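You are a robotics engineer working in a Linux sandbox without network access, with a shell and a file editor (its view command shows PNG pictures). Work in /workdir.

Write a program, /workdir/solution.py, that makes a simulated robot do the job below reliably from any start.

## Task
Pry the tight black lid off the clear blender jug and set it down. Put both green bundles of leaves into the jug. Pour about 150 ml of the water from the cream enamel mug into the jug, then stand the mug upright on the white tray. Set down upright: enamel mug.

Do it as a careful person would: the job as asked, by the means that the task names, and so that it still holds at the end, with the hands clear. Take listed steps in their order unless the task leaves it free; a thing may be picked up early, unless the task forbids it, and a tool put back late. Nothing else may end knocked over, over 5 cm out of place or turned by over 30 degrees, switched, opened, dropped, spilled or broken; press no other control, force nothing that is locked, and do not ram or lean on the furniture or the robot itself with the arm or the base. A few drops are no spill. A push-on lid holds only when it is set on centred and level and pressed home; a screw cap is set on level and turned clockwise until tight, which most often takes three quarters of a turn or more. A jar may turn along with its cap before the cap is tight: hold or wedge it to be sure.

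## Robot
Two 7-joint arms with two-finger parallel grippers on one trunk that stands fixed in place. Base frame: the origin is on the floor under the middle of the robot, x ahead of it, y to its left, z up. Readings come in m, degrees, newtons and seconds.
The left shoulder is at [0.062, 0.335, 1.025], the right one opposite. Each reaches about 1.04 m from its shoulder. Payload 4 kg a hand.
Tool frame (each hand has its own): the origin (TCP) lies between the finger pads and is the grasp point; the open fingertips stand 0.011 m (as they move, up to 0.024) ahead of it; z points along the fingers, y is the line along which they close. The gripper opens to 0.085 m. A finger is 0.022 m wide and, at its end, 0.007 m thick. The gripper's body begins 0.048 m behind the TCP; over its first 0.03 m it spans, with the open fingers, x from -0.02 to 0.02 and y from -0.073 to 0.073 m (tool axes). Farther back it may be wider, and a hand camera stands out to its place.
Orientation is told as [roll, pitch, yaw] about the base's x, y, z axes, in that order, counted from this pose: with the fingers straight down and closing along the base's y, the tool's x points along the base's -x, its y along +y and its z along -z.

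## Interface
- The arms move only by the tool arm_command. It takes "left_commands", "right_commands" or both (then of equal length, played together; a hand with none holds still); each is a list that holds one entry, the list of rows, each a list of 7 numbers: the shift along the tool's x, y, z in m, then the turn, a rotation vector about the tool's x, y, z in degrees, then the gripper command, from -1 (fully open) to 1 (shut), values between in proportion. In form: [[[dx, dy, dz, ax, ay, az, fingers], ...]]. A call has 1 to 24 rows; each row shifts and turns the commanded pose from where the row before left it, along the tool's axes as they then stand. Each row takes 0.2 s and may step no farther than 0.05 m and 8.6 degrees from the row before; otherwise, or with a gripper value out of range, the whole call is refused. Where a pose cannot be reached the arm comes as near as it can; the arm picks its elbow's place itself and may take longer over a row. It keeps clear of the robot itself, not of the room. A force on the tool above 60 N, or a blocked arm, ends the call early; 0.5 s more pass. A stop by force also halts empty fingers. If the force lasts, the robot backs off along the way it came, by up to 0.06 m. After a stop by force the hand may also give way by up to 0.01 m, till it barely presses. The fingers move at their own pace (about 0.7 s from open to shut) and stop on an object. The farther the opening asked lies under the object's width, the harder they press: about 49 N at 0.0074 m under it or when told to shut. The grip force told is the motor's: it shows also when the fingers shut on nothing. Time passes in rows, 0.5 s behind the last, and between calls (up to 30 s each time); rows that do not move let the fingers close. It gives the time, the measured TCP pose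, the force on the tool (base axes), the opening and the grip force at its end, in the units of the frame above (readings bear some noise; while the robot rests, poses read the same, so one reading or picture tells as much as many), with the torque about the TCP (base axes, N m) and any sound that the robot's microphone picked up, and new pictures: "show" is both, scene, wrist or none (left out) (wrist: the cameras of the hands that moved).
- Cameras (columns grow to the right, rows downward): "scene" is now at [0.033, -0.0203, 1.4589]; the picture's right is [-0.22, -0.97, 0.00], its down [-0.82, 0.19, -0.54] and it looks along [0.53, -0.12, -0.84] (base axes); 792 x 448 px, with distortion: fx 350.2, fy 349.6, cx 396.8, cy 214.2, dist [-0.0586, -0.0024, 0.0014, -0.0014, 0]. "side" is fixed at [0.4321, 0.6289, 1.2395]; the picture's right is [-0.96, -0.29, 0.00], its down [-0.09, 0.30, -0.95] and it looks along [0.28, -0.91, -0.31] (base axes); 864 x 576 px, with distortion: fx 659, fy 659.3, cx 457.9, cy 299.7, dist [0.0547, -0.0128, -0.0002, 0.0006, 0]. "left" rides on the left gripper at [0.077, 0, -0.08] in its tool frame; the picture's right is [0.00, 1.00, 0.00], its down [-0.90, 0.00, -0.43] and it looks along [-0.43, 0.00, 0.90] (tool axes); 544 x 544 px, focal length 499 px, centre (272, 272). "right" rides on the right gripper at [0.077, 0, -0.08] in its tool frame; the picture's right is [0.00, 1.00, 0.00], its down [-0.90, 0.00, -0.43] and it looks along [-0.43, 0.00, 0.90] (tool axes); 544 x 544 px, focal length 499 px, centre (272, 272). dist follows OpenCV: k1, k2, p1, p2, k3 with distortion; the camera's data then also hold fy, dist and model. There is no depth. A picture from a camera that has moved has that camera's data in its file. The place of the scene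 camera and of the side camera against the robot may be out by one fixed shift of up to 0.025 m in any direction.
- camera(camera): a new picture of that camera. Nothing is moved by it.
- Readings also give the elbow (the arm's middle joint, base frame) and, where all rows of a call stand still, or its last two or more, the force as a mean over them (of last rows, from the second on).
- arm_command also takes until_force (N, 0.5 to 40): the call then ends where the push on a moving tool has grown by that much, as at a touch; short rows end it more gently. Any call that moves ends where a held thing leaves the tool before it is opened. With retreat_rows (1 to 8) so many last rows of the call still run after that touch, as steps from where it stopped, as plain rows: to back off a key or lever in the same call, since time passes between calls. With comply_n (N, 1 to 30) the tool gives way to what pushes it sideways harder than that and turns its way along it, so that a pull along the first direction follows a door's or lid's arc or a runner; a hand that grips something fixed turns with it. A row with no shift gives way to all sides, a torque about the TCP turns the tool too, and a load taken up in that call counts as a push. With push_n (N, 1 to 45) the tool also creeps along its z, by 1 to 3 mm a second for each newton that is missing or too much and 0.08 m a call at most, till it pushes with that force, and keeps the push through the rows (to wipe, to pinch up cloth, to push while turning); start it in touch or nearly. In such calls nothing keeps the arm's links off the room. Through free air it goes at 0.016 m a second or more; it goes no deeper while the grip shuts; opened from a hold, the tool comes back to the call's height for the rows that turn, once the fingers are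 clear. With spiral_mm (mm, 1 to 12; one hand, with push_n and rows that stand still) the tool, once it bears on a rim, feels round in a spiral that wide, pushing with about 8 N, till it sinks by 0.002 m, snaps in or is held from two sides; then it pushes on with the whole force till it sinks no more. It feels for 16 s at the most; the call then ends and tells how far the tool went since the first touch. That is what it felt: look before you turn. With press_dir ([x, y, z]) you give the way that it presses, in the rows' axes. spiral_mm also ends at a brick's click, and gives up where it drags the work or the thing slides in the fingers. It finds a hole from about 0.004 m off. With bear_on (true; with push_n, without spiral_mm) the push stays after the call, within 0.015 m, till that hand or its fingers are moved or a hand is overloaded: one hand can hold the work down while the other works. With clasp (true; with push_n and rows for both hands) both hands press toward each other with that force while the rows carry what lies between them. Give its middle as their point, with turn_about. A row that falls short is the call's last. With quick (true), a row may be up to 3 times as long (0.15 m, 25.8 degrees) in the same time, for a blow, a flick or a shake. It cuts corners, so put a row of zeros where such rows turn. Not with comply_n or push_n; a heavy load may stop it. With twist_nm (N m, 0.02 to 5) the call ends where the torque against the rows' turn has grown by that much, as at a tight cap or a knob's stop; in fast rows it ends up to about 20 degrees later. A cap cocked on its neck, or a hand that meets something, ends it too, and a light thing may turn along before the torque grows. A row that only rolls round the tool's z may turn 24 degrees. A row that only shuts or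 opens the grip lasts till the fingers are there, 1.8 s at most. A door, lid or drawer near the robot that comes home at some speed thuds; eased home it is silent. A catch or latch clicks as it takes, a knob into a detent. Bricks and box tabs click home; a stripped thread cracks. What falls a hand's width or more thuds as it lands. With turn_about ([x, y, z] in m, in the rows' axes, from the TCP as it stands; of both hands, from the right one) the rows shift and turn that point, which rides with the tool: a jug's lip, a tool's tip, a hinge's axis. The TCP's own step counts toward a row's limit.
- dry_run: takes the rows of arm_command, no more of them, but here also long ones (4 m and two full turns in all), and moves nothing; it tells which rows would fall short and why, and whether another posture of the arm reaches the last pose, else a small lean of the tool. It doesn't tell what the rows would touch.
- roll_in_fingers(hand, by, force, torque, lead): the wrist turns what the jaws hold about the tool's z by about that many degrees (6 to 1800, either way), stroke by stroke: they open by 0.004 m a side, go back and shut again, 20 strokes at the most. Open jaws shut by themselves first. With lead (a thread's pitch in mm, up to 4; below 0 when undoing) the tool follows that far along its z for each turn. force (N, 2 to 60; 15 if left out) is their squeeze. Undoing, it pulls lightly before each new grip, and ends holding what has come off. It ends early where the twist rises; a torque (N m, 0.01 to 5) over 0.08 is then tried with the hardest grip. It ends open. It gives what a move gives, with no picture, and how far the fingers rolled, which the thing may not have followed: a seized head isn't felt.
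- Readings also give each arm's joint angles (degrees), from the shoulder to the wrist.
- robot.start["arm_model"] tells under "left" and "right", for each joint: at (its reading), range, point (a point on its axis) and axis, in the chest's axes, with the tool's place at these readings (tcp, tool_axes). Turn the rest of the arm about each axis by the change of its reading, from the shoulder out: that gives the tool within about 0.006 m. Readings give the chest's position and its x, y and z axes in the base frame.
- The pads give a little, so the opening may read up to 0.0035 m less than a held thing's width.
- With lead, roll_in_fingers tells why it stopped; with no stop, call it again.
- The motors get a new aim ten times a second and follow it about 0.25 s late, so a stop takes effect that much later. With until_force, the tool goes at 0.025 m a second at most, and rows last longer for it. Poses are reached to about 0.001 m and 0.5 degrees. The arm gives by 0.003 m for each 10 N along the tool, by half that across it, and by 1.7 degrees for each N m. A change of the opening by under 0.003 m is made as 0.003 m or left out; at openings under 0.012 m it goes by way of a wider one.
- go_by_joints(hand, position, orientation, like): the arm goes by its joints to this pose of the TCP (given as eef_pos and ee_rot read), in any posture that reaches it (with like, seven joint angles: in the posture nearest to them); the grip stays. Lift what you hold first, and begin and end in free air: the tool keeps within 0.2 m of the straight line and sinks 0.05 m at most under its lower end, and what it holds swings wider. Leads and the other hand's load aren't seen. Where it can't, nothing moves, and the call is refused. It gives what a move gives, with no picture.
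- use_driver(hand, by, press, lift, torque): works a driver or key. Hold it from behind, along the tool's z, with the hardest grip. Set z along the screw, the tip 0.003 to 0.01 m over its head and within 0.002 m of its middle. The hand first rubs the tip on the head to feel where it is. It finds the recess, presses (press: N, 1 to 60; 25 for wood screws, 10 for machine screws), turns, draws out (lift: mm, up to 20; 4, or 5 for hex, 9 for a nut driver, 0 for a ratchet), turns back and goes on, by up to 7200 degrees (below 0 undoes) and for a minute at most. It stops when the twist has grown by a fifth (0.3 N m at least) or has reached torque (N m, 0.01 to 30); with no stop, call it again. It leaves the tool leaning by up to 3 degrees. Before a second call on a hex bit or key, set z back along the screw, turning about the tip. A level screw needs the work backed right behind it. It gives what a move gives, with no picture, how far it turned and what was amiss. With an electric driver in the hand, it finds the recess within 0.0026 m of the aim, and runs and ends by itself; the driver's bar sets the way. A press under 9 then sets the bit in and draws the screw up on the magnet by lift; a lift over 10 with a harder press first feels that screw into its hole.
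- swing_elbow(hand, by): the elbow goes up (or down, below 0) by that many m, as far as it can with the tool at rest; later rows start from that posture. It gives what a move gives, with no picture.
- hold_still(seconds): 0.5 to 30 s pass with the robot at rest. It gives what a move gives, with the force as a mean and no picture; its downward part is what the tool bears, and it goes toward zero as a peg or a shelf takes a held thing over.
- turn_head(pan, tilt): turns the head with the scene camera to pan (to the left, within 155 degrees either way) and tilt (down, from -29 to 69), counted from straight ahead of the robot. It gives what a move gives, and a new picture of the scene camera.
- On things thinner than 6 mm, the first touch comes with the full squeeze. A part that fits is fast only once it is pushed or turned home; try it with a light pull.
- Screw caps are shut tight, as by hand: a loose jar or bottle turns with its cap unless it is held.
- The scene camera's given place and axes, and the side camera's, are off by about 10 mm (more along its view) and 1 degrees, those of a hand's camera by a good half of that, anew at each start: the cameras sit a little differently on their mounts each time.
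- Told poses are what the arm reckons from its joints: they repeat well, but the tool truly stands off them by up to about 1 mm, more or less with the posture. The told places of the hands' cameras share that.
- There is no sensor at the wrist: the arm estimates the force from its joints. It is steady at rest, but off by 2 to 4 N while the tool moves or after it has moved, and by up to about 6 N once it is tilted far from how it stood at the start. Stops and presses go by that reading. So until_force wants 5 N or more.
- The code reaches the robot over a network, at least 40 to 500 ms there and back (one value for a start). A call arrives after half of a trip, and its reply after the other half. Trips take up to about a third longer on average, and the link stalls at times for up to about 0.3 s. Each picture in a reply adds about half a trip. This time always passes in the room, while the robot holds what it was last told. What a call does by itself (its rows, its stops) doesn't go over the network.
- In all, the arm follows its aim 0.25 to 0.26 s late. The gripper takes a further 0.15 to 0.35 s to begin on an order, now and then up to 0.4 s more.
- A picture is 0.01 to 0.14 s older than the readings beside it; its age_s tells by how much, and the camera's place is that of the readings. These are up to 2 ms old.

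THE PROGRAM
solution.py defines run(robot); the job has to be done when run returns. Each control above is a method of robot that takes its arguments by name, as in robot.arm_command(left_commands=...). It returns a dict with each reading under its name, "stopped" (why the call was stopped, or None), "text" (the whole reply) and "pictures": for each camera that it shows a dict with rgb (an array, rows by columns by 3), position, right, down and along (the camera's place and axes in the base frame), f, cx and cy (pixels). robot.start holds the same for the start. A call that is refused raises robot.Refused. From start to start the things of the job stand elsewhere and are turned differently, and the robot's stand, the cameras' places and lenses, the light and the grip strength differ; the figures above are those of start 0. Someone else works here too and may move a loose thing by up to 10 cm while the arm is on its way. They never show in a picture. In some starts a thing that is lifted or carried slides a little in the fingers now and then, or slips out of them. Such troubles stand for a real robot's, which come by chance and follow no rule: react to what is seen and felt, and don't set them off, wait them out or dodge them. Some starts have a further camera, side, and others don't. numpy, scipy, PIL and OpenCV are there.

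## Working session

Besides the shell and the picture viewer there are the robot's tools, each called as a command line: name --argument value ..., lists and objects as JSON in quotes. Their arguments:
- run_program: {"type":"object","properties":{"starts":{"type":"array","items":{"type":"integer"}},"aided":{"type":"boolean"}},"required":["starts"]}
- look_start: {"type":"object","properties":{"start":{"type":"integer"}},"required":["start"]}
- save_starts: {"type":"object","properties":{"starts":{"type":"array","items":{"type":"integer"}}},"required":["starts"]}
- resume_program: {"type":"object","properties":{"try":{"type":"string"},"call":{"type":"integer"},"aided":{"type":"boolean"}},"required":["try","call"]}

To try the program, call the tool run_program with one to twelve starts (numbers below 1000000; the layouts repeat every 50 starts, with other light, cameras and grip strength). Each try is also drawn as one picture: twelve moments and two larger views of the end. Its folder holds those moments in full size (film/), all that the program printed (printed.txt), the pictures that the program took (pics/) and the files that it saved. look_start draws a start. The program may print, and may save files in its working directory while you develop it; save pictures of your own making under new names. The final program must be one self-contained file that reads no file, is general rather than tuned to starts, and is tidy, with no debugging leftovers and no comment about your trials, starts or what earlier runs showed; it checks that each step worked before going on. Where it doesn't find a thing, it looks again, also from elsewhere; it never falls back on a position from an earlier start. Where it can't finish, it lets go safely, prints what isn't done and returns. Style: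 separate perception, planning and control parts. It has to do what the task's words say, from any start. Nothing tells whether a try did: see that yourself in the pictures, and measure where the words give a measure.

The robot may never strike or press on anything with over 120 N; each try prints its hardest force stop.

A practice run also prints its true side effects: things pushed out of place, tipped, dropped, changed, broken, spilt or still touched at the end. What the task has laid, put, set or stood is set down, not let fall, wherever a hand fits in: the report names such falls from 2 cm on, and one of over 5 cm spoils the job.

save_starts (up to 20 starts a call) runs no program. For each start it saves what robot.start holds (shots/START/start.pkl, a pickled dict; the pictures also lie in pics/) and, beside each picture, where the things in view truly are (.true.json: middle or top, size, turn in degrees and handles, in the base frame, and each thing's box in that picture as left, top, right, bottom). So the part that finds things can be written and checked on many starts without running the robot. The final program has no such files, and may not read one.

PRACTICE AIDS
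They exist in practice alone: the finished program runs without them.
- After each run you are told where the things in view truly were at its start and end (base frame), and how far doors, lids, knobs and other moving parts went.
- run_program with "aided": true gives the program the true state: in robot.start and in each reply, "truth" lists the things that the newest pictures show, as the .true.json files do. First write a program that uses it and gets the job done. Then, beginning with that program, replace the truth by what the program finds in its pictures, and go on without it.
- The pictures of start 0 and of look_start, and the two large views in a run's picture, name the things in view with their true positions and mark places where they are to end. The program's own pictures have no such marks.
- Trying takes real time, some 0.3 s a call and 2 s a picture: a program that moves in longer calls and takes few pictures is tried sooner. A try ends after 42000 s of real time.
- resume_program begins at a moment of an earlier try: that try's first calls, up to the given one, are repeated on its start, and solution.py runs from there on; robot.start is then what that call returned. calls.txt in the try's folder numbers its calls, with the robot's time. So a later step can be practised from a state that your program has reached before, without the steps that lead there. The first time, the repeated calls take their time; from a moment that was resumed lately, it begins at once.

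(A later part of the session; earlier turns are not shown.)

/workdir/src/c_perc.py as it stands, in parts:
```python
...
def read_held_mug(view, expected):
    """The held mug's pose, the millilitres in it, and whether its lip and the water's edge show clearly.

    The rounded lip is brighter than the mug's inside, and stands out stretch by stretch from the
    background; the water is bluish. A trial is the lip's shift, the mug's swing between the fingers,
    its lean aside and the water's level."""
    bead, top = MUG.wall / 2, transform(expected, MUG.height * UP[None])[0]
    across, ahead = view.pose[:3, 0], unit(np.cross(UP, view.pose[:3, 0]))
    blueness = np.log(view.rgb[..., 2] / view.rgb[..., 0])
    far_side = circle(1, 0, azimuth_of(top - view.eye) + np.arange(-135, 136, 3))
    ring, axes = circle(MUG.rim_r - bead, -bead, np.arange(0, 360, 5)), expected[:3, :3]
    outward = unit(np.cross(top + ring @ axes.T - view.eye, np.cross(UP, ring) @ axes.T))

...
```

```bash
cd /workdir; cat src/d_plan.py | sed -n 1,310p
```

```text
# ======================================================================================
# Planning: solids, the arm's model and path search
# ======================================================================================

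@dataclass
class Box:
    pose: np.ndarray
    half: np.ndarray

    @classmethod
    def between(cls, low, high):
        low, high = np.array(low), np.array(high)
        return cls(make_pose((low + high) / 2), (high - low) / 2)

    def distance(self, points):
        excess = np.abs((points - self.pose[:3, 3]) @ self.pose[:3, :3]) - self.half
        outside = np.maximum(excess, 0)
        deepest = np.maximum(np.maximum(excess[:, 0], excess[:, 1]), excess[:, 2])
        return np.sqrt(np.einsum("ij,ij->i", outside, outside)) + np.minimum(deepest, 0)


@dataclass
class Rod:
    start: np.ndarray
    end: np.ndarray
    radius: float

    def distance(self, points):
        span = np.subtract(self.end, self.start)
        offset = points - self.start
        offset = offset - np.clip(offset @ span / (span @ span), 0, 1)[:, None] * span
        return np.sqrt(np.einsum("ij,ij->i", offset, offset)) - self.radius


@dataclass
class Lathe:
    """A wall round an upright axis; its profile is a rod in (radius, height)."""
    axis: np.ndarray
    profile: Rod

    def distance(self, points):
        radius = np.hypot(points[:, 0] - self.axis[0], points[:, 1] - self.axis[1])
        return self.profile.distance(np.column_stack([radius, points[:, 2]]))


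class Cloud:
    def __init__(self, points, radius):
        self.tree, self.radius = cKDTree(points), radius

    def distance(self, points):
        return np.minimum(self.tree.query(points, distance_upper_bound=0.1)[0], 0.1) - self.radius


def clearance(centres, radii, solids):
    """Least distance from sets of balls (..., balls, 3) to the solids."""
    points = centres.reshape(-1, 3)
    nearest = np.full(len(points), 1.0)
    for solid in solids:
        np.minimum(nearest, solid.distance(points), out=nearest)
    return (nearest.reshape(centres.shape[:-1]) - radii).min(axis=-1)


def clearance_along(paths, balls, solids):
    """Least clearance of balls that ride along paths (..., poses, 4, 4)."""
    return clearance(transform(paths, balls[:, :3]), balls[:, 3], solids).min(axis=-1)


def fingertip_reach(opening):
    """How far the fingertips stand ahead of the TCP; they swing forward as they close."""
    return np.sqrt(0.0572 ** 2 - (0.0376 - (FULL_OPENING - opening) / 2) ** 2) - 0.0321


def hand_balls(opening):
    """Balls (x, y, z, radius) in the tool frame that cover gripper, camera and wrist."""
    tip, pad = fingertip_reach(opening), opening / 2
    finger = [(0.007, pad + 0.004, tip - 0.004, 0.0045), (0.006, pad + 0.005, tip - 0.014, 0.0055),
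              (0.005, pad + 0.0075, tip - 0.026, 0.0075), (0.004, pad + 0.012, tip - 0.039, 0.0115),
              (0.005, pad + 0.021, tip - 0.051, 0.012), (0.004, pad / 2 + 0.036, -0.056, 0.015),
              (0.0, 0.052, -0.078, 0.02), (0.0, 0.02, -0.072, 0.021)]
    balls = {(x * a, y * b, z, r) for x, y, z, r in finger for a in (1, -1) for b in (1, -1)}
    body = [(0, 0, -0.105, 0.041), (0, 0, -0.14, 0.046), (0, 0, -0.18, 0.052),
            (0, 0, -0.225, 0.054), (0, 0, -0.268, 0.058), (0, 0, -0.309, 0.068),
            (0.083, 0, -0.093, 0.025), (0.055, 0, -0.11, 0.018),
            (0.055, 0.025, -0.165, 0.028), (0.055, -0.025, -0.165, 0.028)]
    return np.array(sorted(balls) + body)


def carried(balls, pose):
    """Balls of a thing, restated in the frame in which the thing has this pose."""
    return np.column_stack([transform(pose, balls[:, :3]), balls[:, 3]])


class Arm:
    """Kinematics of one arm. All methods take whole arrays of postures or poses."""

    SWIVELS = np.radians([-75, -50, -25, 0, 25, 50, 75])
    LINK_RADIUS = 0.066
    HAND = 0.309               # from the wrist to the TCP
    WRIST_REACH = 0.732
    LEVER = 0.3                # metres that count as much as one radian

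    def __init__(self, model, chest):
        self.low, self.high = np.array(model["range"], float).T
        self.points, self.axes = np.array(model["point"]) + chest, unit(model["axis"])
        axes = Rotation.from_matrix(np.transpose(model["tool_axes"])).as_matrix()
        self.tool = make_pose(np.array(model["tcp"]) + chest, axes)
        self.points, self.axes, self.tool = self.forward(-np.array(model["at"], float))
        self.shoulder = self.points[1]

    def forward(self, joints):
        """A point on each joint's axis, the axes, and the tool's pose."""
        angles = np.radians(joints)[..., None, None]
        frame = np.broadcast_to(np.eye(4), joints.shape[:-1] + (4, 4))
        points, axes = [], []
        for index, (point, axis) in enumerate(zip(self.points, self.axes)):
            points.append(frame[..., :3, :3] @ point + frame[..., :3, 3])
            axes.append(frame[..., :3, :3] @ axis)
            twist = np.zeros((4, 4))
            twist[:3, :3] = np.cross(np.eye(3), axis)
            twist[:3, 3] = np.cross(point, axis)
            angle = angles[..., index, :, :]
            frame = frame @ (np.eye(4) + np.sin(angle) * twist + (1 - np.cos(angle)) * (twist @ twist))
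        return np.stack(points, -2), np.stack(axes, -2), frame @ self.tool

    def postures(self, poses):
        """Rough postures (poses, choices, 7) with various elbow places and both wrist bends."""
        upper, fore, hand = np.diff([*self.points[[1, 3, 5], 2], self.tool[2, 3]])
        reach = (poses[:, :3, 3] - hand * poses[:, :3, 2] - self.shoulder)[:, None]
        length = np.clip(np.linalg.norm(reach, axis=-1, keepdims=True), 0.15, upper + fore - 1e-4)
        line = unit(reach)
        aside = unit(np.cross(UP, line))
        outward = (np.cos(self.SWIVELS)[:, None] * np.cross(line, aside)
                   + np.sin(self.SWIVELS)[:, None] * aside)
        lift = np.arccos((upper ** 2 + length ** 2 - fore ** 2) / (2 * upper * length))
        bend = np.arccos((length ** 2 - upper ** 2 - fore ** 2) / (2 * upper * fore))
        hinge = np.cross(outward, line)

        def link_axes(angle):
            along = np.cos(angle) * line + np.sin(angle) * outward
            return np.stack([np.cross(hinge, along), hinge, along], -1)

        def ball_joint(axes):
            return np.degrees(np.stack([np.arctan2(axes[..., 1, 2], axes[..., 0, 2]),
                                        np.arccos(np.clip(axes[..., 2, 2], -1, 1)),
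                                        np.arctan2(axes[..., 2, 1], -axes[..., 2, 0])], -1))

        def mirrored(angles):
            return wrap(angles * [1, -1, 1] + [180, 0, 180])

        shoulder = ball_joint(link_axes(lift))
        shoulder = np.where(np.abs(shoulder[..., 2:]) > 120, mirrored(shoulder), shoulder)
        elbow = np.broadcast_to(np.degrees(bend), shoulder[..., :1].shape)
        wrist = ball_joint(np.swapaxes(link_axes(lift - bend), -1, -2)
                           @ poses[:, None, :3, :3] @ self.tool[:3, :3].T)
        branches = [np.concatenate([shoulder, elbow, angles], -1) for angles in (wrist, mirrored(wrist))]
        return np.concatenate(branches, 1) * np.round(self.axes[:, 1] + self.axes[:, 2])

    def converge(self, joints, poses, rounds):
        """Least joint motion toward the poses, as the robot makes it; also what is left."""
        for _ in range(rounds):
            points, axes, tool = self.forward(joints)
            error = np.concatenate([poses[..., :3, 3] - tool[..., :3, 3],
                                    self.LEVER * turn_between(tool, poses)], -1)
            columns = np.concatenate([np.cross(axes, tool[..., None, :3, 3] - points),
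                                      self.LEVER * axes], -1)
            gram = np.swapaxes(columns, -1, -2) @ columns + 1e-5 * np.eye(6)
            change = (columns @ np.linalg.solve(gram, error[..., None]))[..., 0]
            joints = joints + np.clip(np.degrees(change), -25, 25)
        return joints, np.linalg.norm(error, axis=-1)

    def track(self, joints, paths):
        """Postures along the paths (n, steps, 4, 4), and the worst miss on each."""
        postures, miss = [], 0
        for index in range(paths.shape[1]):
            joints, error = self.converge(joints, paths[:, index], 2 if index else 4)
            postures.append(joints)
            miss = np.maximum(miss, error)
        return np.stack(postures, 1), miss

    def slack(self, joints):
        """Degrees to the nearest joint limit; the elbow also has to stay bent."""
        room = np.minimum(joints - self.low, self.high - joints).min(axis=-1)
        return np.minimum(room, joints[..., 3] - 10)

    def strain(self, joints):
        """How far postures are from the easy ones, with the elbow up and ahead."""
        return (((joints[..., 2] / 150) ** 2 + (joints[..., 4] / 250) ** 2)
                + np.clip(10 - joints[..., 1], 0, None) / 60)

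    def link_clearance(self, points, solids):
        shares = np.array([0.25, 0.5, 0.75, 1.0])[:, None]
        shoulder, elbow, wrist = (points[..., None, index, :] for index in (1, 3, 5))
        centres = np.concatenate([shoulder + shares[1:] * (elbow - shoulder),
                                  elbow + shares[:3] * (wrist - elbow)], -2)
        return clearance(centres, self.LINK_RADIUS, solids)

    def solids(self, joints, opening):
        """This arm as an obstacle to the other."""
        points, _, tool = self.forward(joints)
        tip, pad = fingertip_reach(opening), opening / 2
        rods = [((0, 0, -0.309), (0, 0, -0.105), 0.055), ((0, -0.05, -0.07), (0, 0.05, -0.07), 0.025),
                ((0.08, 0, -0.09), (0.05, 0, -0.165), 0.035),
                ((0, pad, tip - 0.012), (0, pad + 0.015, -0.04), 0.016),
                ((0, -pad, tip - 0.012), (0, -pad - 0.015, -0.04), 0.016)]
        return ([Rod(points[1], points[3], 0.07), Rod(points[3], points[5], 0.07)]
                + [Rod(*transform(tool, np.array([a, b])), radius) for a, b, radius in rods])


@dataclass
class Option:
    """One way to do a step: the tool's key poses, how little it is liked, and its details."""
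    keys: list
    cost: float = 0.0
    detail: object = None


@dataclass
class Plan:
    """An option that the arm can follow, from the posture first to the posture last."""
    keys: list
    cost: float
    detail: object
    first: np.ndarray
    last: np.ndarray


def first(plans):
    return next(iter(plans), None)


def shortfall(value, wanted):
    return np.clip(1 - value / wanted, 0, None)


def search(arm, joints, options, balls, solids, from_here=False):
    """Yield the options that can be followed without a collision, as plans, good ones first.

    Each option begins in a posture of its own, or with from_here in the given one."""
    def within_reach(option):
        wrists = np.array([key[:3, 3] - Arm.HAND * key[:3, 2] for key in option.keys[from_here:]])
        return np.linalg.norm(wrists - arm.shoulder, axis=-1).max() < Arm.WRIST_REACH

    options = sorted(filter(within_reach, options), key=lambda option: option.cost)
    for index in range(0, len(options), 100):
        yield from try_options(arm, joints, options[index:index + 100], balls, solids, from_here)


def least_room(rooms, from_here):
    """The least clearance along each path. Where the arm stands too close already, it may move away."""
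    grace = np.clip(0.002 - rooms[:, :1], 0, None) * shortfall(np.arange(rooms.shape[1]), 8)
    return (rooms + from_here * grace).min(axis=1)


def try_options(arm, joints, options, balls, solids, from_here):
    paths = densify(np.array([option.keys for option in options]), 0.025, 8)
    room = least_room(clearance(transform(paths, balls[:, :3]), balls[:, 3], solids), from_here)
    cost = np.array([option.cost for option in options]) + shortfall(room, 0.015)
    free = np.flatnonzero(room > 0)
    if not len(free):
        return []
    starts = np.tile(joints, (len(free), 1, 1)) if from_here else arm.postures(paths[free, 0])
    owner, starts = np.repeat(free, starts.shape[1]), starts.reshape(-1, 7)
    cost = cost[owner] + np.abs(starts - joints).mean(axis=1) / 150 + arm.strain(starts)
    trial = np.flatnonzero(arm.slack(starts) > (-90 if from_here else 6))
    trial = trial[np.argsort(cost[trial] + 1.5 * shortfall(arm.slack(starts[trial]), 30) ** 2)[:500]]
    if not len(trial):
        return []

    postures, miss = arm.track(starts[trial], paths[owner[trial]])
    slack = arm.slack(postures)[:, from_here:].min(axis=1)
    room = least_room(arm.link_clearance(arm.forward(postures)[0], solids), from_here)
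    wrist_bend = np.abs(postures[..., 5]).min(axis=1)
    total = cost[trial] + 1.5 * (shortfall(slack, 30) ** 2 + shortfall(room, 0.06) ** 2
                                 + (paths.shape[1] > 1) * shortfall(wrist_bend, 25) ** 2)
    plans = {}
    for index in np.argsort(total):
        if miss[index] < 0.008 and slack[index] > 4 and room[index] > 0:
            option = options[owner[trial[index]]]
            plans.setdefault(id(option), Plan(option.keys, total[index], option.detail,
                                              postures[index, 0], postures[index, -1]))
    return list(plans.values())


def find_route(arm, start, goal, balls, solids, random):
    """Postures that lead from start to goal in free air, by way of two others; or None."""
    shares = np.linspace(0, 1, 13)[1:, None]
    best = np.linspace(start, goal, 4)[None]
    for spread in (0, 15, 35, 20, 10, 5):
        routes = np.repeat(best, 80 if spread else 1, axis=0)
        noise = random.normal(0, spread, (len(routes) - 1, 3, 7))
        routes[1:, 1:3] += noise[:, :1] * 0.8 + noise[:, 1:] * 0.6
        routes[:, 1:3] = np.clip(routes[:, 1:3], arm.low + 6, arm.high - 6)
        legs = np.diff(routes, axis=1)
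        postures = (routes[:, :3, None] + shares * legs[:, :, None]).reshape(len(routes), -1, 7)
        points, _, tools = arm.forward(postures)
        room = np.minimum(clearance(transform(tools, balls[:, :3]), balls[:, 3], solids),
                          arm.link_clearance(points, solids))
        travel = np.linalg.norm(np.diff(tools[..., :3, 3], axis=1), axis=-1)
        cost = (30 * (shortfall(room[:, 1:], 0.05) ** 2 * (travel + 0.003)).sum(axis=1)
                + travel.sum(axis=1) + np.linalg.norm(legs, axis=-1).sum(axis=1) / 300
                + 100 * np.clip(-room.min(axis=1), 0, None))
        index = np.argmin(cost)
        best, room = routes[index][None], room[index]
        if not spread and room.min() > min(0.035, room[0] - 0.002, room[-1] - 0.002):
            return [start, goal]
    return list(best[0]) if room.min() > min(0.005, room[0] - 0.001, room[-1] - 0.001) else None
```

```bash
cd /workdir; grep -c guesses src/*.py; grep -n 'picks' src/*.py; sed -i -E 's/\btrials\b/guesses/g' src/c_perc.py; sed -i -E 's/A trial is the/A guess is the/' src/c_perc.py; sed -i -E 's/\btrial\b/picks/g' src/d_plan.py; ./build.sh; grep -n -i trial solution.py; awk 'length>120' solution.py; grep -n 'guesses' solution.py | cut -c1-140; timeout 500 python3 dev/mock.py 'range(4)' 2>&1 | tail -8
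```

```text
src/a_head.py:0
src/b_geom.py:0
src/c_perc.py:0
src/d_plan.py:0
src/e_task.py:0
src/f_ctrl.py:0
src/g_base.py:0
src/h_job.py:0
2445 solution.py
236:def scores_of(score, guesses):
237:    return np.concatenate([score(guesses[index:index + 4000]) for index in range(0, len(guesses), 4000)])
240:def best_of(score, guesses):
241:    """The row of guesses that scores highest, and its score."""
242:    scores = scores_of(score, guesses)
243:    return guesses[np.argmax(scores)], float(scores.max())
246:def peaks(score, guesses, apart, count):
247:    """The best rows of guesses that lie well apart, each with its score."""
248:    scores = scores_of(score, guesses)
250:        if len(guesses):
251:            best = guesses[np.argmax(scores)]
253:            others = np.linalg.norm(guesses - best, axis=1) > apart
254:            guesses, scores = guesses[others], scores[others]
266:    """Refine a guess of many values by drawing guesses ever closer about the best ones."""
269:        guesses = random.multivariate_normal(guess, spread, count)
270:        best = guesses[np.argsort(score(guesses))[-count // 10:]]
387:    guesses = grid(np.arange(0.35, 0.75, 0.002), [0.0])
388:    return best_of(edge_score(view, points(0.005), points(-0.005), 0.4), guesses)[0][0]
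399:    guesses = grid([front], ticks(near, span, 0.002))
400:    return best_of(lambda places: np.minimum(edges[0](places), edges[1](places)), guesses)[0][1]
408:    guesses = grid(ticks(near[0], span[0], 0.016), ticks(near[1], span[1], 0.016), yaws)
409:    guess, _ = best_of(score(0.014), guesses)
530:        guesses = np.column_stack([np.repeat(places, len(yaws), axis=0), np.tile(yaws, len(places))])
531:        place, clarity = climb(score, best_of(score, guesses)[0], [0.002, 0.002, 2], 2)
579:    def turned(guesses):
580:        return Rotation.from_rotvec(guesses[:, 3:5] @ [across, ahead], degrees=True).as_matrix() @ axes
582:    def lip(spread, guesses):
583:        lines = top + guesses[:, None, :3] + ring @ np.swapaxes(turned(guesses), 1, 2)
586:        stretches = outer.reshape(len(guesses), 12, -1)
590:    def water(spread, guesses):
591:        middles = top + guesses[:, :3] - (MUG.height - guesses[:, 5:]) * turned(guesses)[:, :, 2]
596:    def both(spread, guesses):
597:        return lip(spread, guesses) + water(spread, guesses) - 0.008 * np.abs(guesses[:, 3:5]).sum(axis=1)
0 T373 cpu22 r carry(.59,-.24 .20/120) l dip60 roll0 top74 l dip60 roll0 top74 out20 mug dip45 q1=54 pour lip65 h40 r carry(.60,-.44 .20/120)
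1 T320 cpu22 l dip60 roll10 top66 l dip60 roll0 top74 out0 mug dip15 q1=8 pour lip-45 h40
2 T381 cpu21 r carry(.64,-.30 .29/20) l dip60f roll0 top74 l dip60f roll0 top74 out20 mug dip15 q1=63 pour lip45 h40 r carry(.86,-.49 .29/20)
3 T304 cpu14 l dip75f roll10 top74 l dip60 roll0 top74 out0 mug dip15 q1=45 pour lip-90 h40
```

run_program --starts '[30,31,32,33,34,35,36,37,38,39,40,41]'

```text
start 30: the program ran to its end; ended at 471 s after 198 calls; force stops 0; side effects: none; picture: runs/056_start30/film.png
truly, at the start (base frame, m): blender jug middle [0.773, -0.363, 0.853], turned -4.0 degrees; pandan bundle middle [0.792, -0.076, 0.787], turned -5.0 degrees; pandan bundle middle [0.8, -0.017, 0.783], turned 3.0 degrees; enamel cup middle [0.565, 0.295, 0.805], turned 96.0 degrees; draining tray top [0.804, 0.06, 0.764], turned -5.0 degrees; oven door middle [0.608, -0.696, 0.981], turned to 0.0 degrees (shut 0.0, open 88.0); pandan tea box middle [0.655, -0.515, 1.197], turned 0.0 degrees
truly, at the end (base frame, m): blender jug middle [0.775, -0.359, 0.853], turned -6.0 degrees; pandan bundle middle [0.773, -0.373, 0.869], turned -118.0 degrees; pandan bundle middle [0.744, -0.342, 0.846], turned -129.0 degrees; enamel cup middle [0.802, 0.15, 0.809], turned 97.0 degrees; draining tray top [0.804, 0.06, 0.764], turned -5.0 degrees; oven timer middle [0.585, -0.978, 0.9], turned to 0.0 degrees (shut 0.0, open 270.0); oven door middle [0.608, -0.696, 0.981], turned to 0.0 degrees (shut 0.0, open 88.0)
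truly, parts that move: oven door turns from 0 (shut) to 88 (open) degrees: 0 at the start, 0 to 0 on the way, 0 at the end; oven timer turns from 0 (shut) to 270 (open) degrees: 0 at the start, 0 to 0 on the way, 0 at the end; waffle maker lid turns from 0 (shut) to 95 (open) degrees: -0 at the start, -0 to -0 on the way, -0 at the end; blender rotor turns from 0 (shut) to 360 (open) degrees: 0 at the start, 0 to 10.7 on the way, 8.5 at the end; waffle maker socket switch turns from -7 (shut) to 7 (open) degrees: -7 at the start, -7 to -7 on the way, -7 at the end; oven socket switch turns from -7 (shut) to 7 (open) degrees: 7 at the start, 7 to 7 on the way, 7 at the end; sideboard top drawer slides from 0 (shut) to 280 (open) mm: 0 at the start, 0 to 0 on the way, 0 at the end
Poured about 148 ml.
All done.

start 31: the program ran to its end; ended at 551 s after 225 calls; force stops 0; side effects: none; picture: runs/056_start31/film.png
truly, at the start (base frame, m): blender jug middle [0.653, -0.45, 0.853], turned 90.0 degrees; pandan bundle middle [0.653, 0.122, 0.787], turned -176.0 degrees; pandan bundle middle [0.654, 0.062, 0.783], turned -168.0 degrees; enamel cup middle [0.634, 0.245, 0.805], turned 0.0 degrees; draining tray top [0.662, -0.015, 0.764], turned -176.0 degrees; pandan tea box middle [0.655, -0.615, 1.197], turned 0.0 degrees; draining tray middle [0.662, -0.015, 0.768], turned -176.0 degrees; blender lid middle [0.653, -0.474, 0.963], turned 90.0 degrees
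truly, at the end (base frame, m): blender jug middle [0.65, -0.454, 0.853], turned 95.0 degrees; pandan bundle middle [0.666, -0.499, 0.881], turned 55.0 degrees; pandan bundle middle [0.647, -0.462, 0.846], turned 162.0 degrees; enamel cup middle [0.682, -0.104, 0.809], turned -75.0 degrees; draining tray top [0.662, -0.015, 0.764], turned -176.0 degrees; oven door middle [0.608, -0.796, 0.981], turned to 0.0 degrees (shut 0.0, open 88.0); oven timer middle [0.585, -1.078, 0.9], turned to 0.0 degrees (shut 0.0, open 270.0)
truly, parts that move: waffle maker lid turns from 0 (shut) to 95 (open) degrees: -0 at the start, -0 to -0 on the way, -0 at the end; oven door turns from 0 (shut) to 88 (open) degrees: 0 at the start, 0 to 0 on the way, 0 at the end; oven heat dial turns from 0 (shut) to 270 (open) degrees: 0 at the start, 0 to 0 on the way, 0 at the end; oven timer turns from 0 (shut) to 270 (open) degrees: 0 at the start, 0 to 0 on the way, 0 at the end; blender rotor turns from 0 (shut) to 360 (open) degrees: 0 at the start, 0 to 48.1 on the way, 48.1 at the end; waffle maker socket switch turns from -7 (shut) to 7 (open) degrees: -7 at the start, -7 to -7 on the way, -7 at the end; oven socket switch turns from -7 (shut) to 7 (open) degrees: 7 at the start, 7 to 7 on the way, 7 at the end; sideboard top drawer slides from 0 (shut) to 280 (open) mm: 0 at the start, 0 to 0 on the way, 0 at the end
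pour_water: stopped in row 24 (left hand): the arm was blocked; the commanded pose is now the measured one
Poured about 151 ml.
All done.

start 32: the program ran to its end; ended at 405 s after 180 calls; force stops 0; side effects: none; picture: runs/056_start32/film.png
truly, at the start (base frame, m): blender jug middle [0.717, -0.231, 0.853], turned 32.0 degrees; pandan bundle middle [0.619, -0.032, 0.787], turned -9.0 degrees; pandan bundle middle [0.631, 0.026, 0.783], turned -1.0 degrees; enamel cup middle [0.634, 0.379, 0.805], turned 0.0 degrees; draining tray top [0.64, 0.103, 0.764], turned -9.0 degrees
truly, at the end (base frame, m): blender jug middle [0.72, -0.23, 0.853], turned 34.0 degrees; pandan bundle middle [0.706, -0.269, 0.883], turned 159.0 degrees; pandan bundle middle [0.704, -0.23, 0.844], turned 134.0 degrees; enamel cup middle [0.676, 0.166, 0.809], turned -22.0 degrees; draining tray top [0.64, 0.103, 0.764], turned -9.0 degrees; oven heat dial middle [0.585, -1.028, 1.03], turned to 0.0 degrees (shut 0.0, open 270.0); oven timer middle [0.585, -1.028, 0.9], turned to 0.0 degrees (shut 0.0, open 270.0); oven door middle [0.608, -0.746, 0.981], turned to 0.0 degrees (shut 0.0, open 88.0)
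truly, parts that move: oven door turns from 0 (shut) to 88 (open) degrees: 0 at the start, 0 to 0 on the way, 0 at the end; oven heat dial turns from 0 (shut) to 270 (open) degrees: 0 at the start, 0 to 0 on the way, 0 at the end; oven timer turns from 0 (shut) to 270 (open) degrees: 0 at the start, 0 to 0 on the way, 0 at the end; waffle maker lid turns from 0 (shut) to 95 (open) degrees: -0 at the start, -0 to -0 on the way, -0 at the end; blender rotor turns from 0 (shut) to 360 (open) degrees: 0 at the start, -9.4 to 0 on the way, -9.4 at the end; waffle maker socket switch turns from -7 (shut) to 7 (open) degrees: -7 at the start, -7 to -7 on the way, -7 at the end; oven socket switch turns from -7 (shut) to 7 (open) degrees: 7 at the start, 7 to 7 on the way, 7 at the end; sideboard top drawer slides from 0 (shut) to 280 (open) mm: 0 at the start, 0 to 0 on the way, 0 at the end
Poured about 149 ml.
All done.

start 33: the program ran to its end; ended at 513 s after 208 calls; force stops 0; side effects: none; picture: runs/056_start33/film.png
truly, at the start (base frame, m): blender jug middle [0.673, -0.381, 0.853], turned -78.0 degrees; pandan bundle middle [0.653, -0.052, 0.787], turned -89.0 degrees; pandan bundle middle [0.713, -0.054, 0.783], turned -81.0 degrees; enamel cup middle [0.81, 0.27, 0.805], turned 136.0 degrees; draining tray top [0.79, -0.05, 0.764], turned -89.0 degrees; blender lid middle [0.668, -0.358, 0.963], turned -78.0 degrees; pandan tea box middle [0.655, -0.565, 1.197], turned 0.0 degrees
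truly, at the end (base frame, m): blender jug middle [0.67, -0.378, 0.853], turned -81.0 degrees; pandan bundle middle [0.681, -0.337, 0.856], turned 76.0 degrees; pandan bundle middle [0.661, -0.374, 0.849], turned 164.0 degrees; enamel cup middle [0.694, -0.028, 0.809], turned 112.0 degrees; draining tray top [0.79, -0.05, 0.764], turned -89.0 degrees; oven heat dial middle [0.585, -1.028, 1.03], turned to 0.0 degrees (shut 0.0, open 270.0); oven timer middle [0.585, -1.028, 0.9], turned to 0.0 degrees (shut 0.0, open 270.0); oven door middle [0.608, -0.746, 0.981], turned to 0.0 degrees (shut 0.0, open 88.0)
truly, parts that move: oven door turns from 0 (shut) to 88 (open) degrees: 0 at the start, 0 to 0 on the way, 0 at the end; blender rotor turns from 0 (shut) to 360 (open) degrees: -0 at the start, -13.1 to 0.3 on the way, -13.1 at the end; oven heat dial turns from 0 (shut) to 270 (open) degrees: 0 at the start, 0 to 0 on the way, 0 at the end; oven timer turns from 0 (shut) to 270 (open) degrees: 0 at the start, 0 to 0 on the way, 0 at the end; waffle maker lid turns from 0 (shut) to 95 (open) degrees: -0 at the start, -0 to -0 on the way, -0 at the end; waffle maker socket switch turns from -7 (shut) to 7 (open) degrees: -7 at the start, -7 to -7 on the way, -7 at the end; oven socket switch turns from -7 (shut) to 7 (open) degrees: 7 at the start, 7 to 7 on the way, 7 at the end; sideboard top drawer slides from 0 (shut) to 280 (open) mm: 0 at the start, 0 to 0 on the way, 0 at the end
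Poured about 144 ml.
All done.

start 34: the program ran to its end; ended at 483 s after 212 calls; force stops 0; side effects: none; picture: runs/056_start34/film.png
truly, at the start (base frame, m): blender jug middle [0.63, -0.438, 0.853], turned -88.0 degrees; pandan bundle middle [0.823, 0.189, 0.787], turned -179.0 degrees; pandan bundle middle [0.821, 0.129, 0.783], turned -171.0 degrees; enamel cup middle [0.634, 0.216, 0.805], turned 0.0 degrees; draining tray top [0.826, 0.052, 0.764], turned -178.0 degrees
truly, at the end (base frame, m): blender jug middle [0.632, -0.437, 0.853], turned -93.0 degrees; pandan bundle middle [0.611, -0.408, 0.848], turned 102.0 degrees; pandan bundle middle [0.653, -0.396, 0.854], turned 90.0 degrees; enamel cup middle [0.84, 0.118, 0.809], turned -22.0 degrees; draining tray top [0.826, 0.052, 0.764], turned -178.0 degrees; oven timer middle [0.585, -1.028, 0.9], turned to 0.0 degrees (shut 0.0, open 270.0); oven door middle [0.608, -0.746, 0.981], turned to 0.0 degrees (shut 0.0, open 88.0)
truly, parts that move: oven door turns from 0 (shut) to 88 (open) degrees: 0 at the start, 0 to 0 on the way, 0 at the end; oven timer turns from 0 (shut) to 270 (open) degrees: 0 at the start, 0 to 0 on the way, 0 at the end; blender rotor turns from 0 (shut) to 360 (open) degrees: 0 at the start, -6.4 to 0.2 on the way, -2 at the end; waffle maker lid turns from 0 (shut) to 95 (open) degrees: -0 at the start, -0 to -0 on the way, -0 at the end; waffle maker socket switch turns from -7 (shut) to 7 (open) degrees: -7 at the start, -7 to -7 on the way, -7 at the end; oven socket switch turns from -7 (shut) to 7 (open) degrees: 7 at the start, 7 to 7 on the way, 7 at the end; sideboard top drawer slides from 0 (shut) to 280 (open)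 mm: 0 at the start, 0 to 0 on the way, 0 at the end
Poured about 145 ml.
All done.

start 35: the program ran to its end; ended at 504 s after 219 calls; force stops 0; side effects: none; picture: runs/056_start35/film.png
truly, at the start (base frame, m): blender jug middle [0.726, -0.329, 0.853], turned -50.0 degrees; pandan bundle middle [0.7, -0.165, 0.787], turned 0.0 degrees; pandan bundle middle [0.703, -0.106, 0.783], turned 8.0 degrees; enamel cup middle [0.666, 0.235, 0.805], turned 177.0 degrees; draining tray top [0.7, -0.028, 0.764], turned 0.0 degrees
truly, at the end (base frame, m): blender jug middle [0.728, -0.317, 0.853], turned -46.0 degrees; pandan bundle middle [0.699, -0.324, 0.855], turned 162.0 degrees; pandan bundle middle [0.726, -0.289, 0.852], turned 170.0 degrees; enamel cup middle [0.692, 0.066, 0.809], turned 157.0 degrees; draining tray top [0.7, -0.028, 0.764], turned 0.0 degrees; oven heat dial middle [0.585, -1.028, 1.03], turned to 0.0 degrees (shut 0.0, open 270.0); oven timer middle [0.585, -1.028, 0.9], turned to 0.0 degrees (shut 0.0, open 270.0); oven door middle [0.608, -0.746, 0.981], turned to 0.0 degrees (shut 0.0, open 88.0)
truly, parts that move: oven door turns from 0 (shut) to 88 (open) degrees: 0 at the start, 0 to 0 on the way, 0 at the end; oven heat dial turns from 0 (shut) to 270 (open) degrees: 0 at the start, 0 to 0 on the way, 0 at the end; oven timer turns from 0 (shut) to 270 (open) degrees: 0 at the start, 0 to 0 on the way, 0 at the end; blender rotor turns from 0 (shut) to 360 (open) degrees: -0 at the start, -0 to 2.8 on the way, 1.5 at the end; waffle maker lid turns from 0 (shut) to 95 (open) degrees: -0 at the start, -0 to -0 on the way, -0 at the end; waffle maker socket switch turns from -7 (shut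) to 7 (open) degrees: -7 at the start, -7 to -7 on the way, -7 at the end; oven socket switch turns from -7 (shut) to 7 (open) degrees: 7 at the start, 7 to 7 on the way, 7 at the end; far sideboard door turns from 0 (shut) to 92 (open) degrees: 0 at the start, 0 to 0 on the way, 0 at the end
Poured about 143 ml.
All done.

start 36: the program ran to its end; ended at 433 s after 202 calls; force stops 0; side effects: none; picture: runs/056_start36/film.png
truly, at the start (base frame, m): blender jug middle [0.743, -0.396, 0.853], turned 108.0 degrees; pandan bundle middle [0.617, -0.095, 0.787], turned -63.0 degrees; pandan bundle middle [0.671, -0.071, 0.783], turned -55.0 degrees; enamel cup middle [0.612, 0.375, 0.805], turned 87.0 degrees; draining tray top [0.739, -0.033, 0.764], turned -63.0 degrees; pandan tea box middle [0.705, -0.565, 1.197], turned 0.0 degrees
truly, at the end (base frame, m): blender jug middle [0.742, -0.387, 0.853], turned 104.0 degrees; pandan bundle middle [0.728, -0.395, 0.85], turned 38.0 degrees; pandan bundle middle [0.754, -0.431, 0.851], turned 40.0 degrees; enamel cup middle [0.73, -0.001, 0.809], turned 68.0 degrees; draining tray top [0.739, -0.033, 0.764], turned -63.0 degrees; oven heat dial middle [0.635, -1.028, 1.03], turned to 0.0 degrees (shut 0.0, open 270.0)
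truly, parts that move: oven door turns from 0 (shut) to 88 (open) degrees: 0 at the start, 0 to 0 on the way, 0 at the end; oven heat dial turns from 0 (shut) to 270 (open) degrees: 0 at the start, 0 to 0 on the way, 0 at the end; oven timer turns from 0 (shut) to 270 (open) degrees: 0 at the start, 0 to 0 on the way, 0 at the end; blender rotor turns from 0 (shut) to 360 (open) degrees: -0 at the start, -0.4 to 1 on the way, 1 at the end; waffle maker lid turns from 0 (shut) to 95 (open) degrees: -0 at the start, -0 to -0 on the way, -0 at the end; waffle maker socket switch turns from -7 (shut) to 7 (open) degrees: -7 at the start, -7 to -7 on the way, -7 at the end; oven socket switch turns from -7 (shut) to 7 (open) degrees: 7 at the start, 7 to 7 on the way, 7 at the end; sideboard top drawer slides from 0 (shut) to 280 (open) mm: 0 at the start, 0 to 0 on the way, 0 at the end
Poured about 147 ml.
All done.

start 37: the program ran to its end; ended at 432 s after 191 calls; force stops 0; side effects: none; picture: runs/056_start37/film.png
truly, at the start (base frame, m): blender jug middle [0.674, -0.39, 0.853], turned 164.0 degrees; pandan bundle middle [0.685, -0.215, 0.787], turned -17.0 degrees; pandan bundle middle [0.705, -0.159, 0.783], turned -9.0 degrees; enamel cup middle [0.699, 0.222, 0.805], turned 70.0 degrees; draining tray top [0.725, -0.084, 0.764], turned -17.0 degrees; pandan tea box middle [0.655, -0.615, 1.197], turned 0.0 degrees; blender lid middle [0.697, -0.397, 0.963], turned 164.0 degrees
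truly, at the end (base frame, m): blender jug middle [0.675, -0.389, 0.853], turned 163.0 degrees; pandan bundle middle [0.71, -0.372, 0.878], turned 139.0 degrees; pandan bundle middle [0.696, -0.408, 0.847], turned 32.0 degrees; enamel cup middle [0.749, -0.005, 0.809], turned 46.0 degrees; draining tray top [0.725, -0.084, 0.764], turned -17.0 degrees; oven door middle [0.608, -0.796, 0.981], turned to 0.0 degrees (shut 0.0, open 88.0)
truly, parts that move: oven door turns from 0 (shut) to 88 (open) degrees: 0 at the start, 0 to 0 on the way, 0 at the end; blender rotor turns from 0 (shut) to 360 (open) degrees: -0 at the start, -3.8 to 1.8 on the way, -3.8 at the end; waffle maker socket switch turns from -7 (shut) to 7 (open) degrees: -7 at the start, -7 to -7 on the way, -7 at the end; oven socket switch turns from -7 (shut) to 7 (open) degrees: 7 at the start, 7 to 7 on the way, 7 at the end; waffle maker lid turns from 0 (shut) to 95 (open) degrees: -0 at the start, -0 to -0 on the way, -0 at the end; sideboard top drawer slides from 0 (shut) to 280 (open) mm: 0 at the start, 0 to 0 on the way, 0 at the end; middle sideboard left door turns from 0 (shut) to 92 (open) degrees: 0 at the start, 0 to 0 on the way, 0 at the end
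Poured about 146 ml.
All done.

start 38: the program ran to its end; ended at 503 s after 207 calls; force stops 0; side effects: none; picture: runs/056_start38/film.png
truly, at the start (base frame, m): blender jug middle [0.761, -0.482, 0.853], turned -7.0 degrees; pandan bundle middle [0.857, -0.03, 0.787], turned 129.0 degrees; pandan bundle middle [0.808, -0.065, 0.783], turned 137.0 degrees; enamel cup middle [0.634, 0.159, 0.805], turned 0.0 degrees; draining tray top [0.75, -0.116, 0.764], turned 129.0 degrees; pandan tea box middle [0.655, -0.615, 1.197], turned 0.0 degrees
truly, at the end (base frame, m): blender jug middle [0.758, -0.477, 0.853], turned 1.0 degrees; pandan bundle middle [0.746, -0.504, 0.911], turned -7.0 degrees; pandan bundle middle [0.736, -0.469, 0.843], turned 54.0 degrees; enamel cup middle [0.752, -0.114, 0.809], turned -38.0 degrees; draining tray top [0.75, -0.116, 0.764], turned 129.0 degrees; oven door middle [0.608, -0.796, 0.981], turned to 0.0 degrees (shut 0.0, open 88.0)
truly, parts that move: oven door turns from 0 (shut) to 88 (open) degrees: 0 at the start, 0 to 0 on the way, 0 at the end; waffle maker lid turns from 0 (shut) to 95 (open) degrees: -0 at the start, -0 to -0 on the way, -0 at the end; oven heat dial turns from 0 (shut) to 270 (open) degrees: 0 at the start, 0 to 0 on the way, 0 at the end; oven timer turns from 0 (shut) to 270 (open) degrees: 0 at the start, 0 to 0 on the way, 0 at the end; blender rotor turns from 0 (shut) to 360 (open) degrees: -0 at the start, -0 to 6.8 on the way, 1.9 at the end; waffle maker socket switch turns from -7 (shut) to 7 (open) degrees: -7 at the start, -7 to -7 on the way, -7 at the end; oven socket switch turns from -7 (shut) to 7 (open) degrees: 7 at the start, 7 to 7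 on the way, 7 at the end; sideboard top drawer slides from 0 (shut) to 280 (open) mm: 0 at the start, 0 to 0 on the way, 0 at the end
Poured about 153 ml.
All done.

start 39: the program ran to its end; ended at 398 s after 168 calls; force stops 0; side effects: none; picture: runs/056_start39/film.png
truly, at the start (base frame, m): blender jug middle [0.749, -0.248, 0.853], turned 44.0 degrees; pandan bundle middle [0.884, -0.021, 0.787], turned -8.0 degrees; pandan bundle middle [0.896, 0.038, 0.783], turned -1.0 degrees; enamel cup middle [0.684, 0.38, 0.805], turned 0.0 degrees; draining tray top [0.903, 0.114, 0.764], turned -8.0 degrees; pandan tea box middle [0.705, -0.565, 1.197], turned 0.0 degrees; oven door middle [0.658, -0.746, 0.981], turned to 0.0 degrees (shut 0.0, open 88.0)
truly, at the end (base frame, m): blender jug middle [0.75, -0.246, 0.853], turned 48.0 degrees; pandan bundle middle [0.713, -0.246, 0.854], turned -121.0 degrees; pandan bundle middle [0.748, -0.278, 0.852], turned 80.0 degrees; enamel cup middle [0.919, 0.194, 0.809], turned -23.0 degrees; draining tray top [0.903, 0.114, 0.764], turned -8.0 degrees; oven heat dial middle [0.635, -1.028, 1.03], turned to 0.0 degrees (shut 0.0, open 270.0)
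truly, parts that move: oven door turns from 0 (shut) to 88 (open) degrees: 0 at the start, 0 to 0 on the way, 0 at the end; oven heat dial turns from 0 (shut) to 270 (open) degrees: 0 at the start, 0 to 0 on the way, 0 at the end; blender rotor turns from 0 (shut) to 360 (open) degrees: -0 at the start, -0 to 4.8 on the way, 4.8 at the end; sideboard top drawer slides from 0 (shut) to 280 (open) mm: 0 at the start, 0 to 0 on the way, 0 at the end; waffle maker socket switch turns from -7 (shut) to 7 (open) degrees: -7 at the start, -7 to -7 on the way, -7 at the end; waffle maker lid turns from 0 (shut) to 95 (open) degrees: -0 at the start, -0 to -0 on the way, -0 at the end; oven socket switch turns from -7 (shut) to 7 (open) degrees: 7 at the start, 7 to 7 on the way, 7 at the end; far sideboard door turns from 0 (shut) to 92 (open) degrees: 0 at the start, 0 to 0 on the way, 0 at the end
Poured about 151 ml.
All done.

start 40: the program ran to its end; ended at 466 s after 208 calls; force stops 0; side effects: none; picture: runs/056_start40/film.png
truly, at the start (base frame, m): blender jug middle [0.794, -0.332, 0.853], turned 1.0 degrees; pandan bundle middle [0.589, -0.014, 0.787], turned -97.0 degrees; pandan bundle middle [0.648, -0.023, 0.783], turned -89.0 degrees; enamel cup middle [0.655, 0.171, 0.805], turned -2.0 degrees; draining tray top [0.725, -0.029, 0.764], turned -96.0 degrees; pandan tea box middle [0.655, -0.565, 1.197], turned 0.0 degrees
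truly, at the end (base frame, m): blender jug middle [0.795, -0.33, 0.853], turned 0.0 degrees; pandan bundle middle [0.748, -0.326, 0.856], turned -146.0 degrees; pandan bundle middle [0.789, -0.335, 0.851], turned -109.0 degrees; enamel cup middle [0.686, -0.022, 0.809], turned -23.0 degrees; draining tray top [0.725, -0.029, 0.764], turned -96.0 degrees; oven heat dial middle [0.585, -1.028, 1.03], turned to 0.0 degrees (shut 0.0, open 270.0); oven timer middle [0.585, -1.028, 0.9], turned to 0.0 degrees (shut 0.0, open 270.0); oven door middle [0.608, -0.746, 0.981], turned to 0.0 degrees (shut 0.0, open 88.0)
truly, parts that move: oven door turns from 0 (shut) to 88 (open) degrees: 0 at the start, 0 to 0 on the way, 0 at the end; oven heat dial turns from 0 (shut) to 270 (open) degrees: 0 at the start, 0 to 0 on the way, 0 at the end; oven timer turns from 0 (shut) to 270 (open) degrees: 0 at the start, 0 to 0 on the way, 0 at the end; waffle maker lid turns from 0 (shut) to 95 (open) degrees: -0 at the start, -0 to -0 on the way, -0 at the end; blender rotor turns from 0 (shut) to 360 (open) degrees: -0 at the start, -0 to 1.8 on the way, 0.9 at the end; waffle maker socket switch turns from -7 (shut) to 7 (open) degrees: -7 at the start, -7 to -7 on the way, -7 at the end; oven socket switch turns from -7 (shut) to 7 (open) degrees: 7 at the start, 7 to 7 on the way, 7 at the end; sideboard top drawer slides from 0 (shut) to 280 (open) mm: 0 at the start, 0 to 0 on the way, 0 at the end
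Poured about 144 ml.
All done.

start 41: the program ran to its end; ended at 484 s after 191 calls; force stops 0; side effects: none; picture: runs/056_start41/film.png
truly, at the start (base frame, m): blender jug middle [0.646, -0.435, 0.853], turned 43.0 degrees; pandan bundle middle [0.819, -0.031, 0.787], turned 1.0 degrees; pandan bundle middle [0.82, 0.029, 0.783], turned 9.0 degrees; enamel cup middle [0.612, 0.315, 0.805], turned -8.0 degrees; draining tray top [0.816, 0.106, 0.764], turned 1.0 degrees
truly, at the end (base frame, m): blender jug middle [0.656, -0.335, 0.853], turned 47.0 degrees; pandan bundle middle [0.666, -0.35, 0.89], turned -104.0 degrees; pandan bundle middle [0.633, -0.349, 0.844], turned -64.0 degrees; enamel cup middle [0.829, 0.179, 0.809], turned -82.0 degrees; draining tray top [0.816, 0.106, 0.764], turned 1.0 degrees; oven heat dial middle [0.585, -1.028, 1.03], turned to 0.0 degrees (shut 0.0, open 270.0); oven timer middle [0.585, -1.028, 0.9], turned to 0.0 degrees (shut 0.0, open 270.0); oven door middle [0.608, -0.746, 0.981], turned to 0.0 degrees (shut 0.0, open 88.0)
truly, parts that move: oven heat dial turns from 0 (shut) to 270 (open) degrees: 0 at the start, 0 to 0 on the way, 0 at the end; oven timer turns from 0 (shut) to 270 (open) degrees: 0 at the start, 0 to 0 on the way, 0 at the end; oven door turns from 0 (shut) to 88 (open) degrees: 0 at the start, 0 to 0 on the way, 0 at the end; blender rotor turns from 0 (shut) to 360 (open) degrees: 0 at the start, 0 to 9.7 on the way, 9.7 at the end; waffle maker lid turns from 0 (shut) to 95 (open) degrees: -0 at the start, -0 to -0 on the way, -0 at the end; waffle maker socket switch turns from -7 (shut) to 7 (open) degrees: -7 at the start, -7 to -7 on the way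, -7 at the end; oven socket switch turns from -7 (shut) to 7 (open) degrees: 7 at the start, 7 to 7 on the way, 7 at the end; sideboard top drawer slides from 0 (shut) to 280 (open) mm: 0 at the start, 0 to 0 on the way, 0 at the end
Poured about 151 ml.
All done.
```

```bash
cd /workdir; ls runs/056_start31; cut -c1-220 runs/056_start31/calls.txt | sed -n 150,200p
```

```text
calls.txt
film
film.png
pics
printed.txt
solution.py
150 332.6 s hold_still
151 332.7 s camera
152 340.5 s arm_command
153 346.1 s arm_command
154 350.4 s arm_command
155 353.0 s hold_still
156 353.1 s camera
157 355.4 s camera
158 361.4 s arm_command
159 365.4 s arm_command
160 366.5 s hold_still
161 372.8 s arm_command
162 378.4 s arm_command
163 381.6 s arm_command
164 384.6 s arm_command
165 386.5 s arm_command
166 387.7 s arm_command
167 389.5 s arm_command
168 393.2 s go_by_joints
169 396.5 s go_by_joints
170 398.4 s go_by_joints
171 398.6 s camera
172 404.1 s go_by_joints
173 409.4 s go_by_joints
174 409.5 s camera
175 413.9 s go_by_joints
176 417.2 s go_by_joints
177 420.4 s go_by_joints
178 420.6 s camera
179 423.7 s go_by_joints
180 427.8 s go_by_joints
181 430.4 s go_by_joints
182 430.6 s camera
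183 432.6 s arm_command
184 442.6 s go_by_joints
185 446.2 s go_by_joints
186 448.4 s go_by_joints
187 448.5 s camera
188 449.4 s arm_command
189 453.6 s arm_command
190 454.8 s arm_command
191 456.5 s arm_command
192 459.1 s hold_still
193 459.2 s camera
194 467.2 s arm_command
195 473.4 s arm_command
196 478.0 s arm_command
197 480.6 s hold_still
198 480.7 s camera
199 483.2 s camera
200 488.8 s arm_command
```

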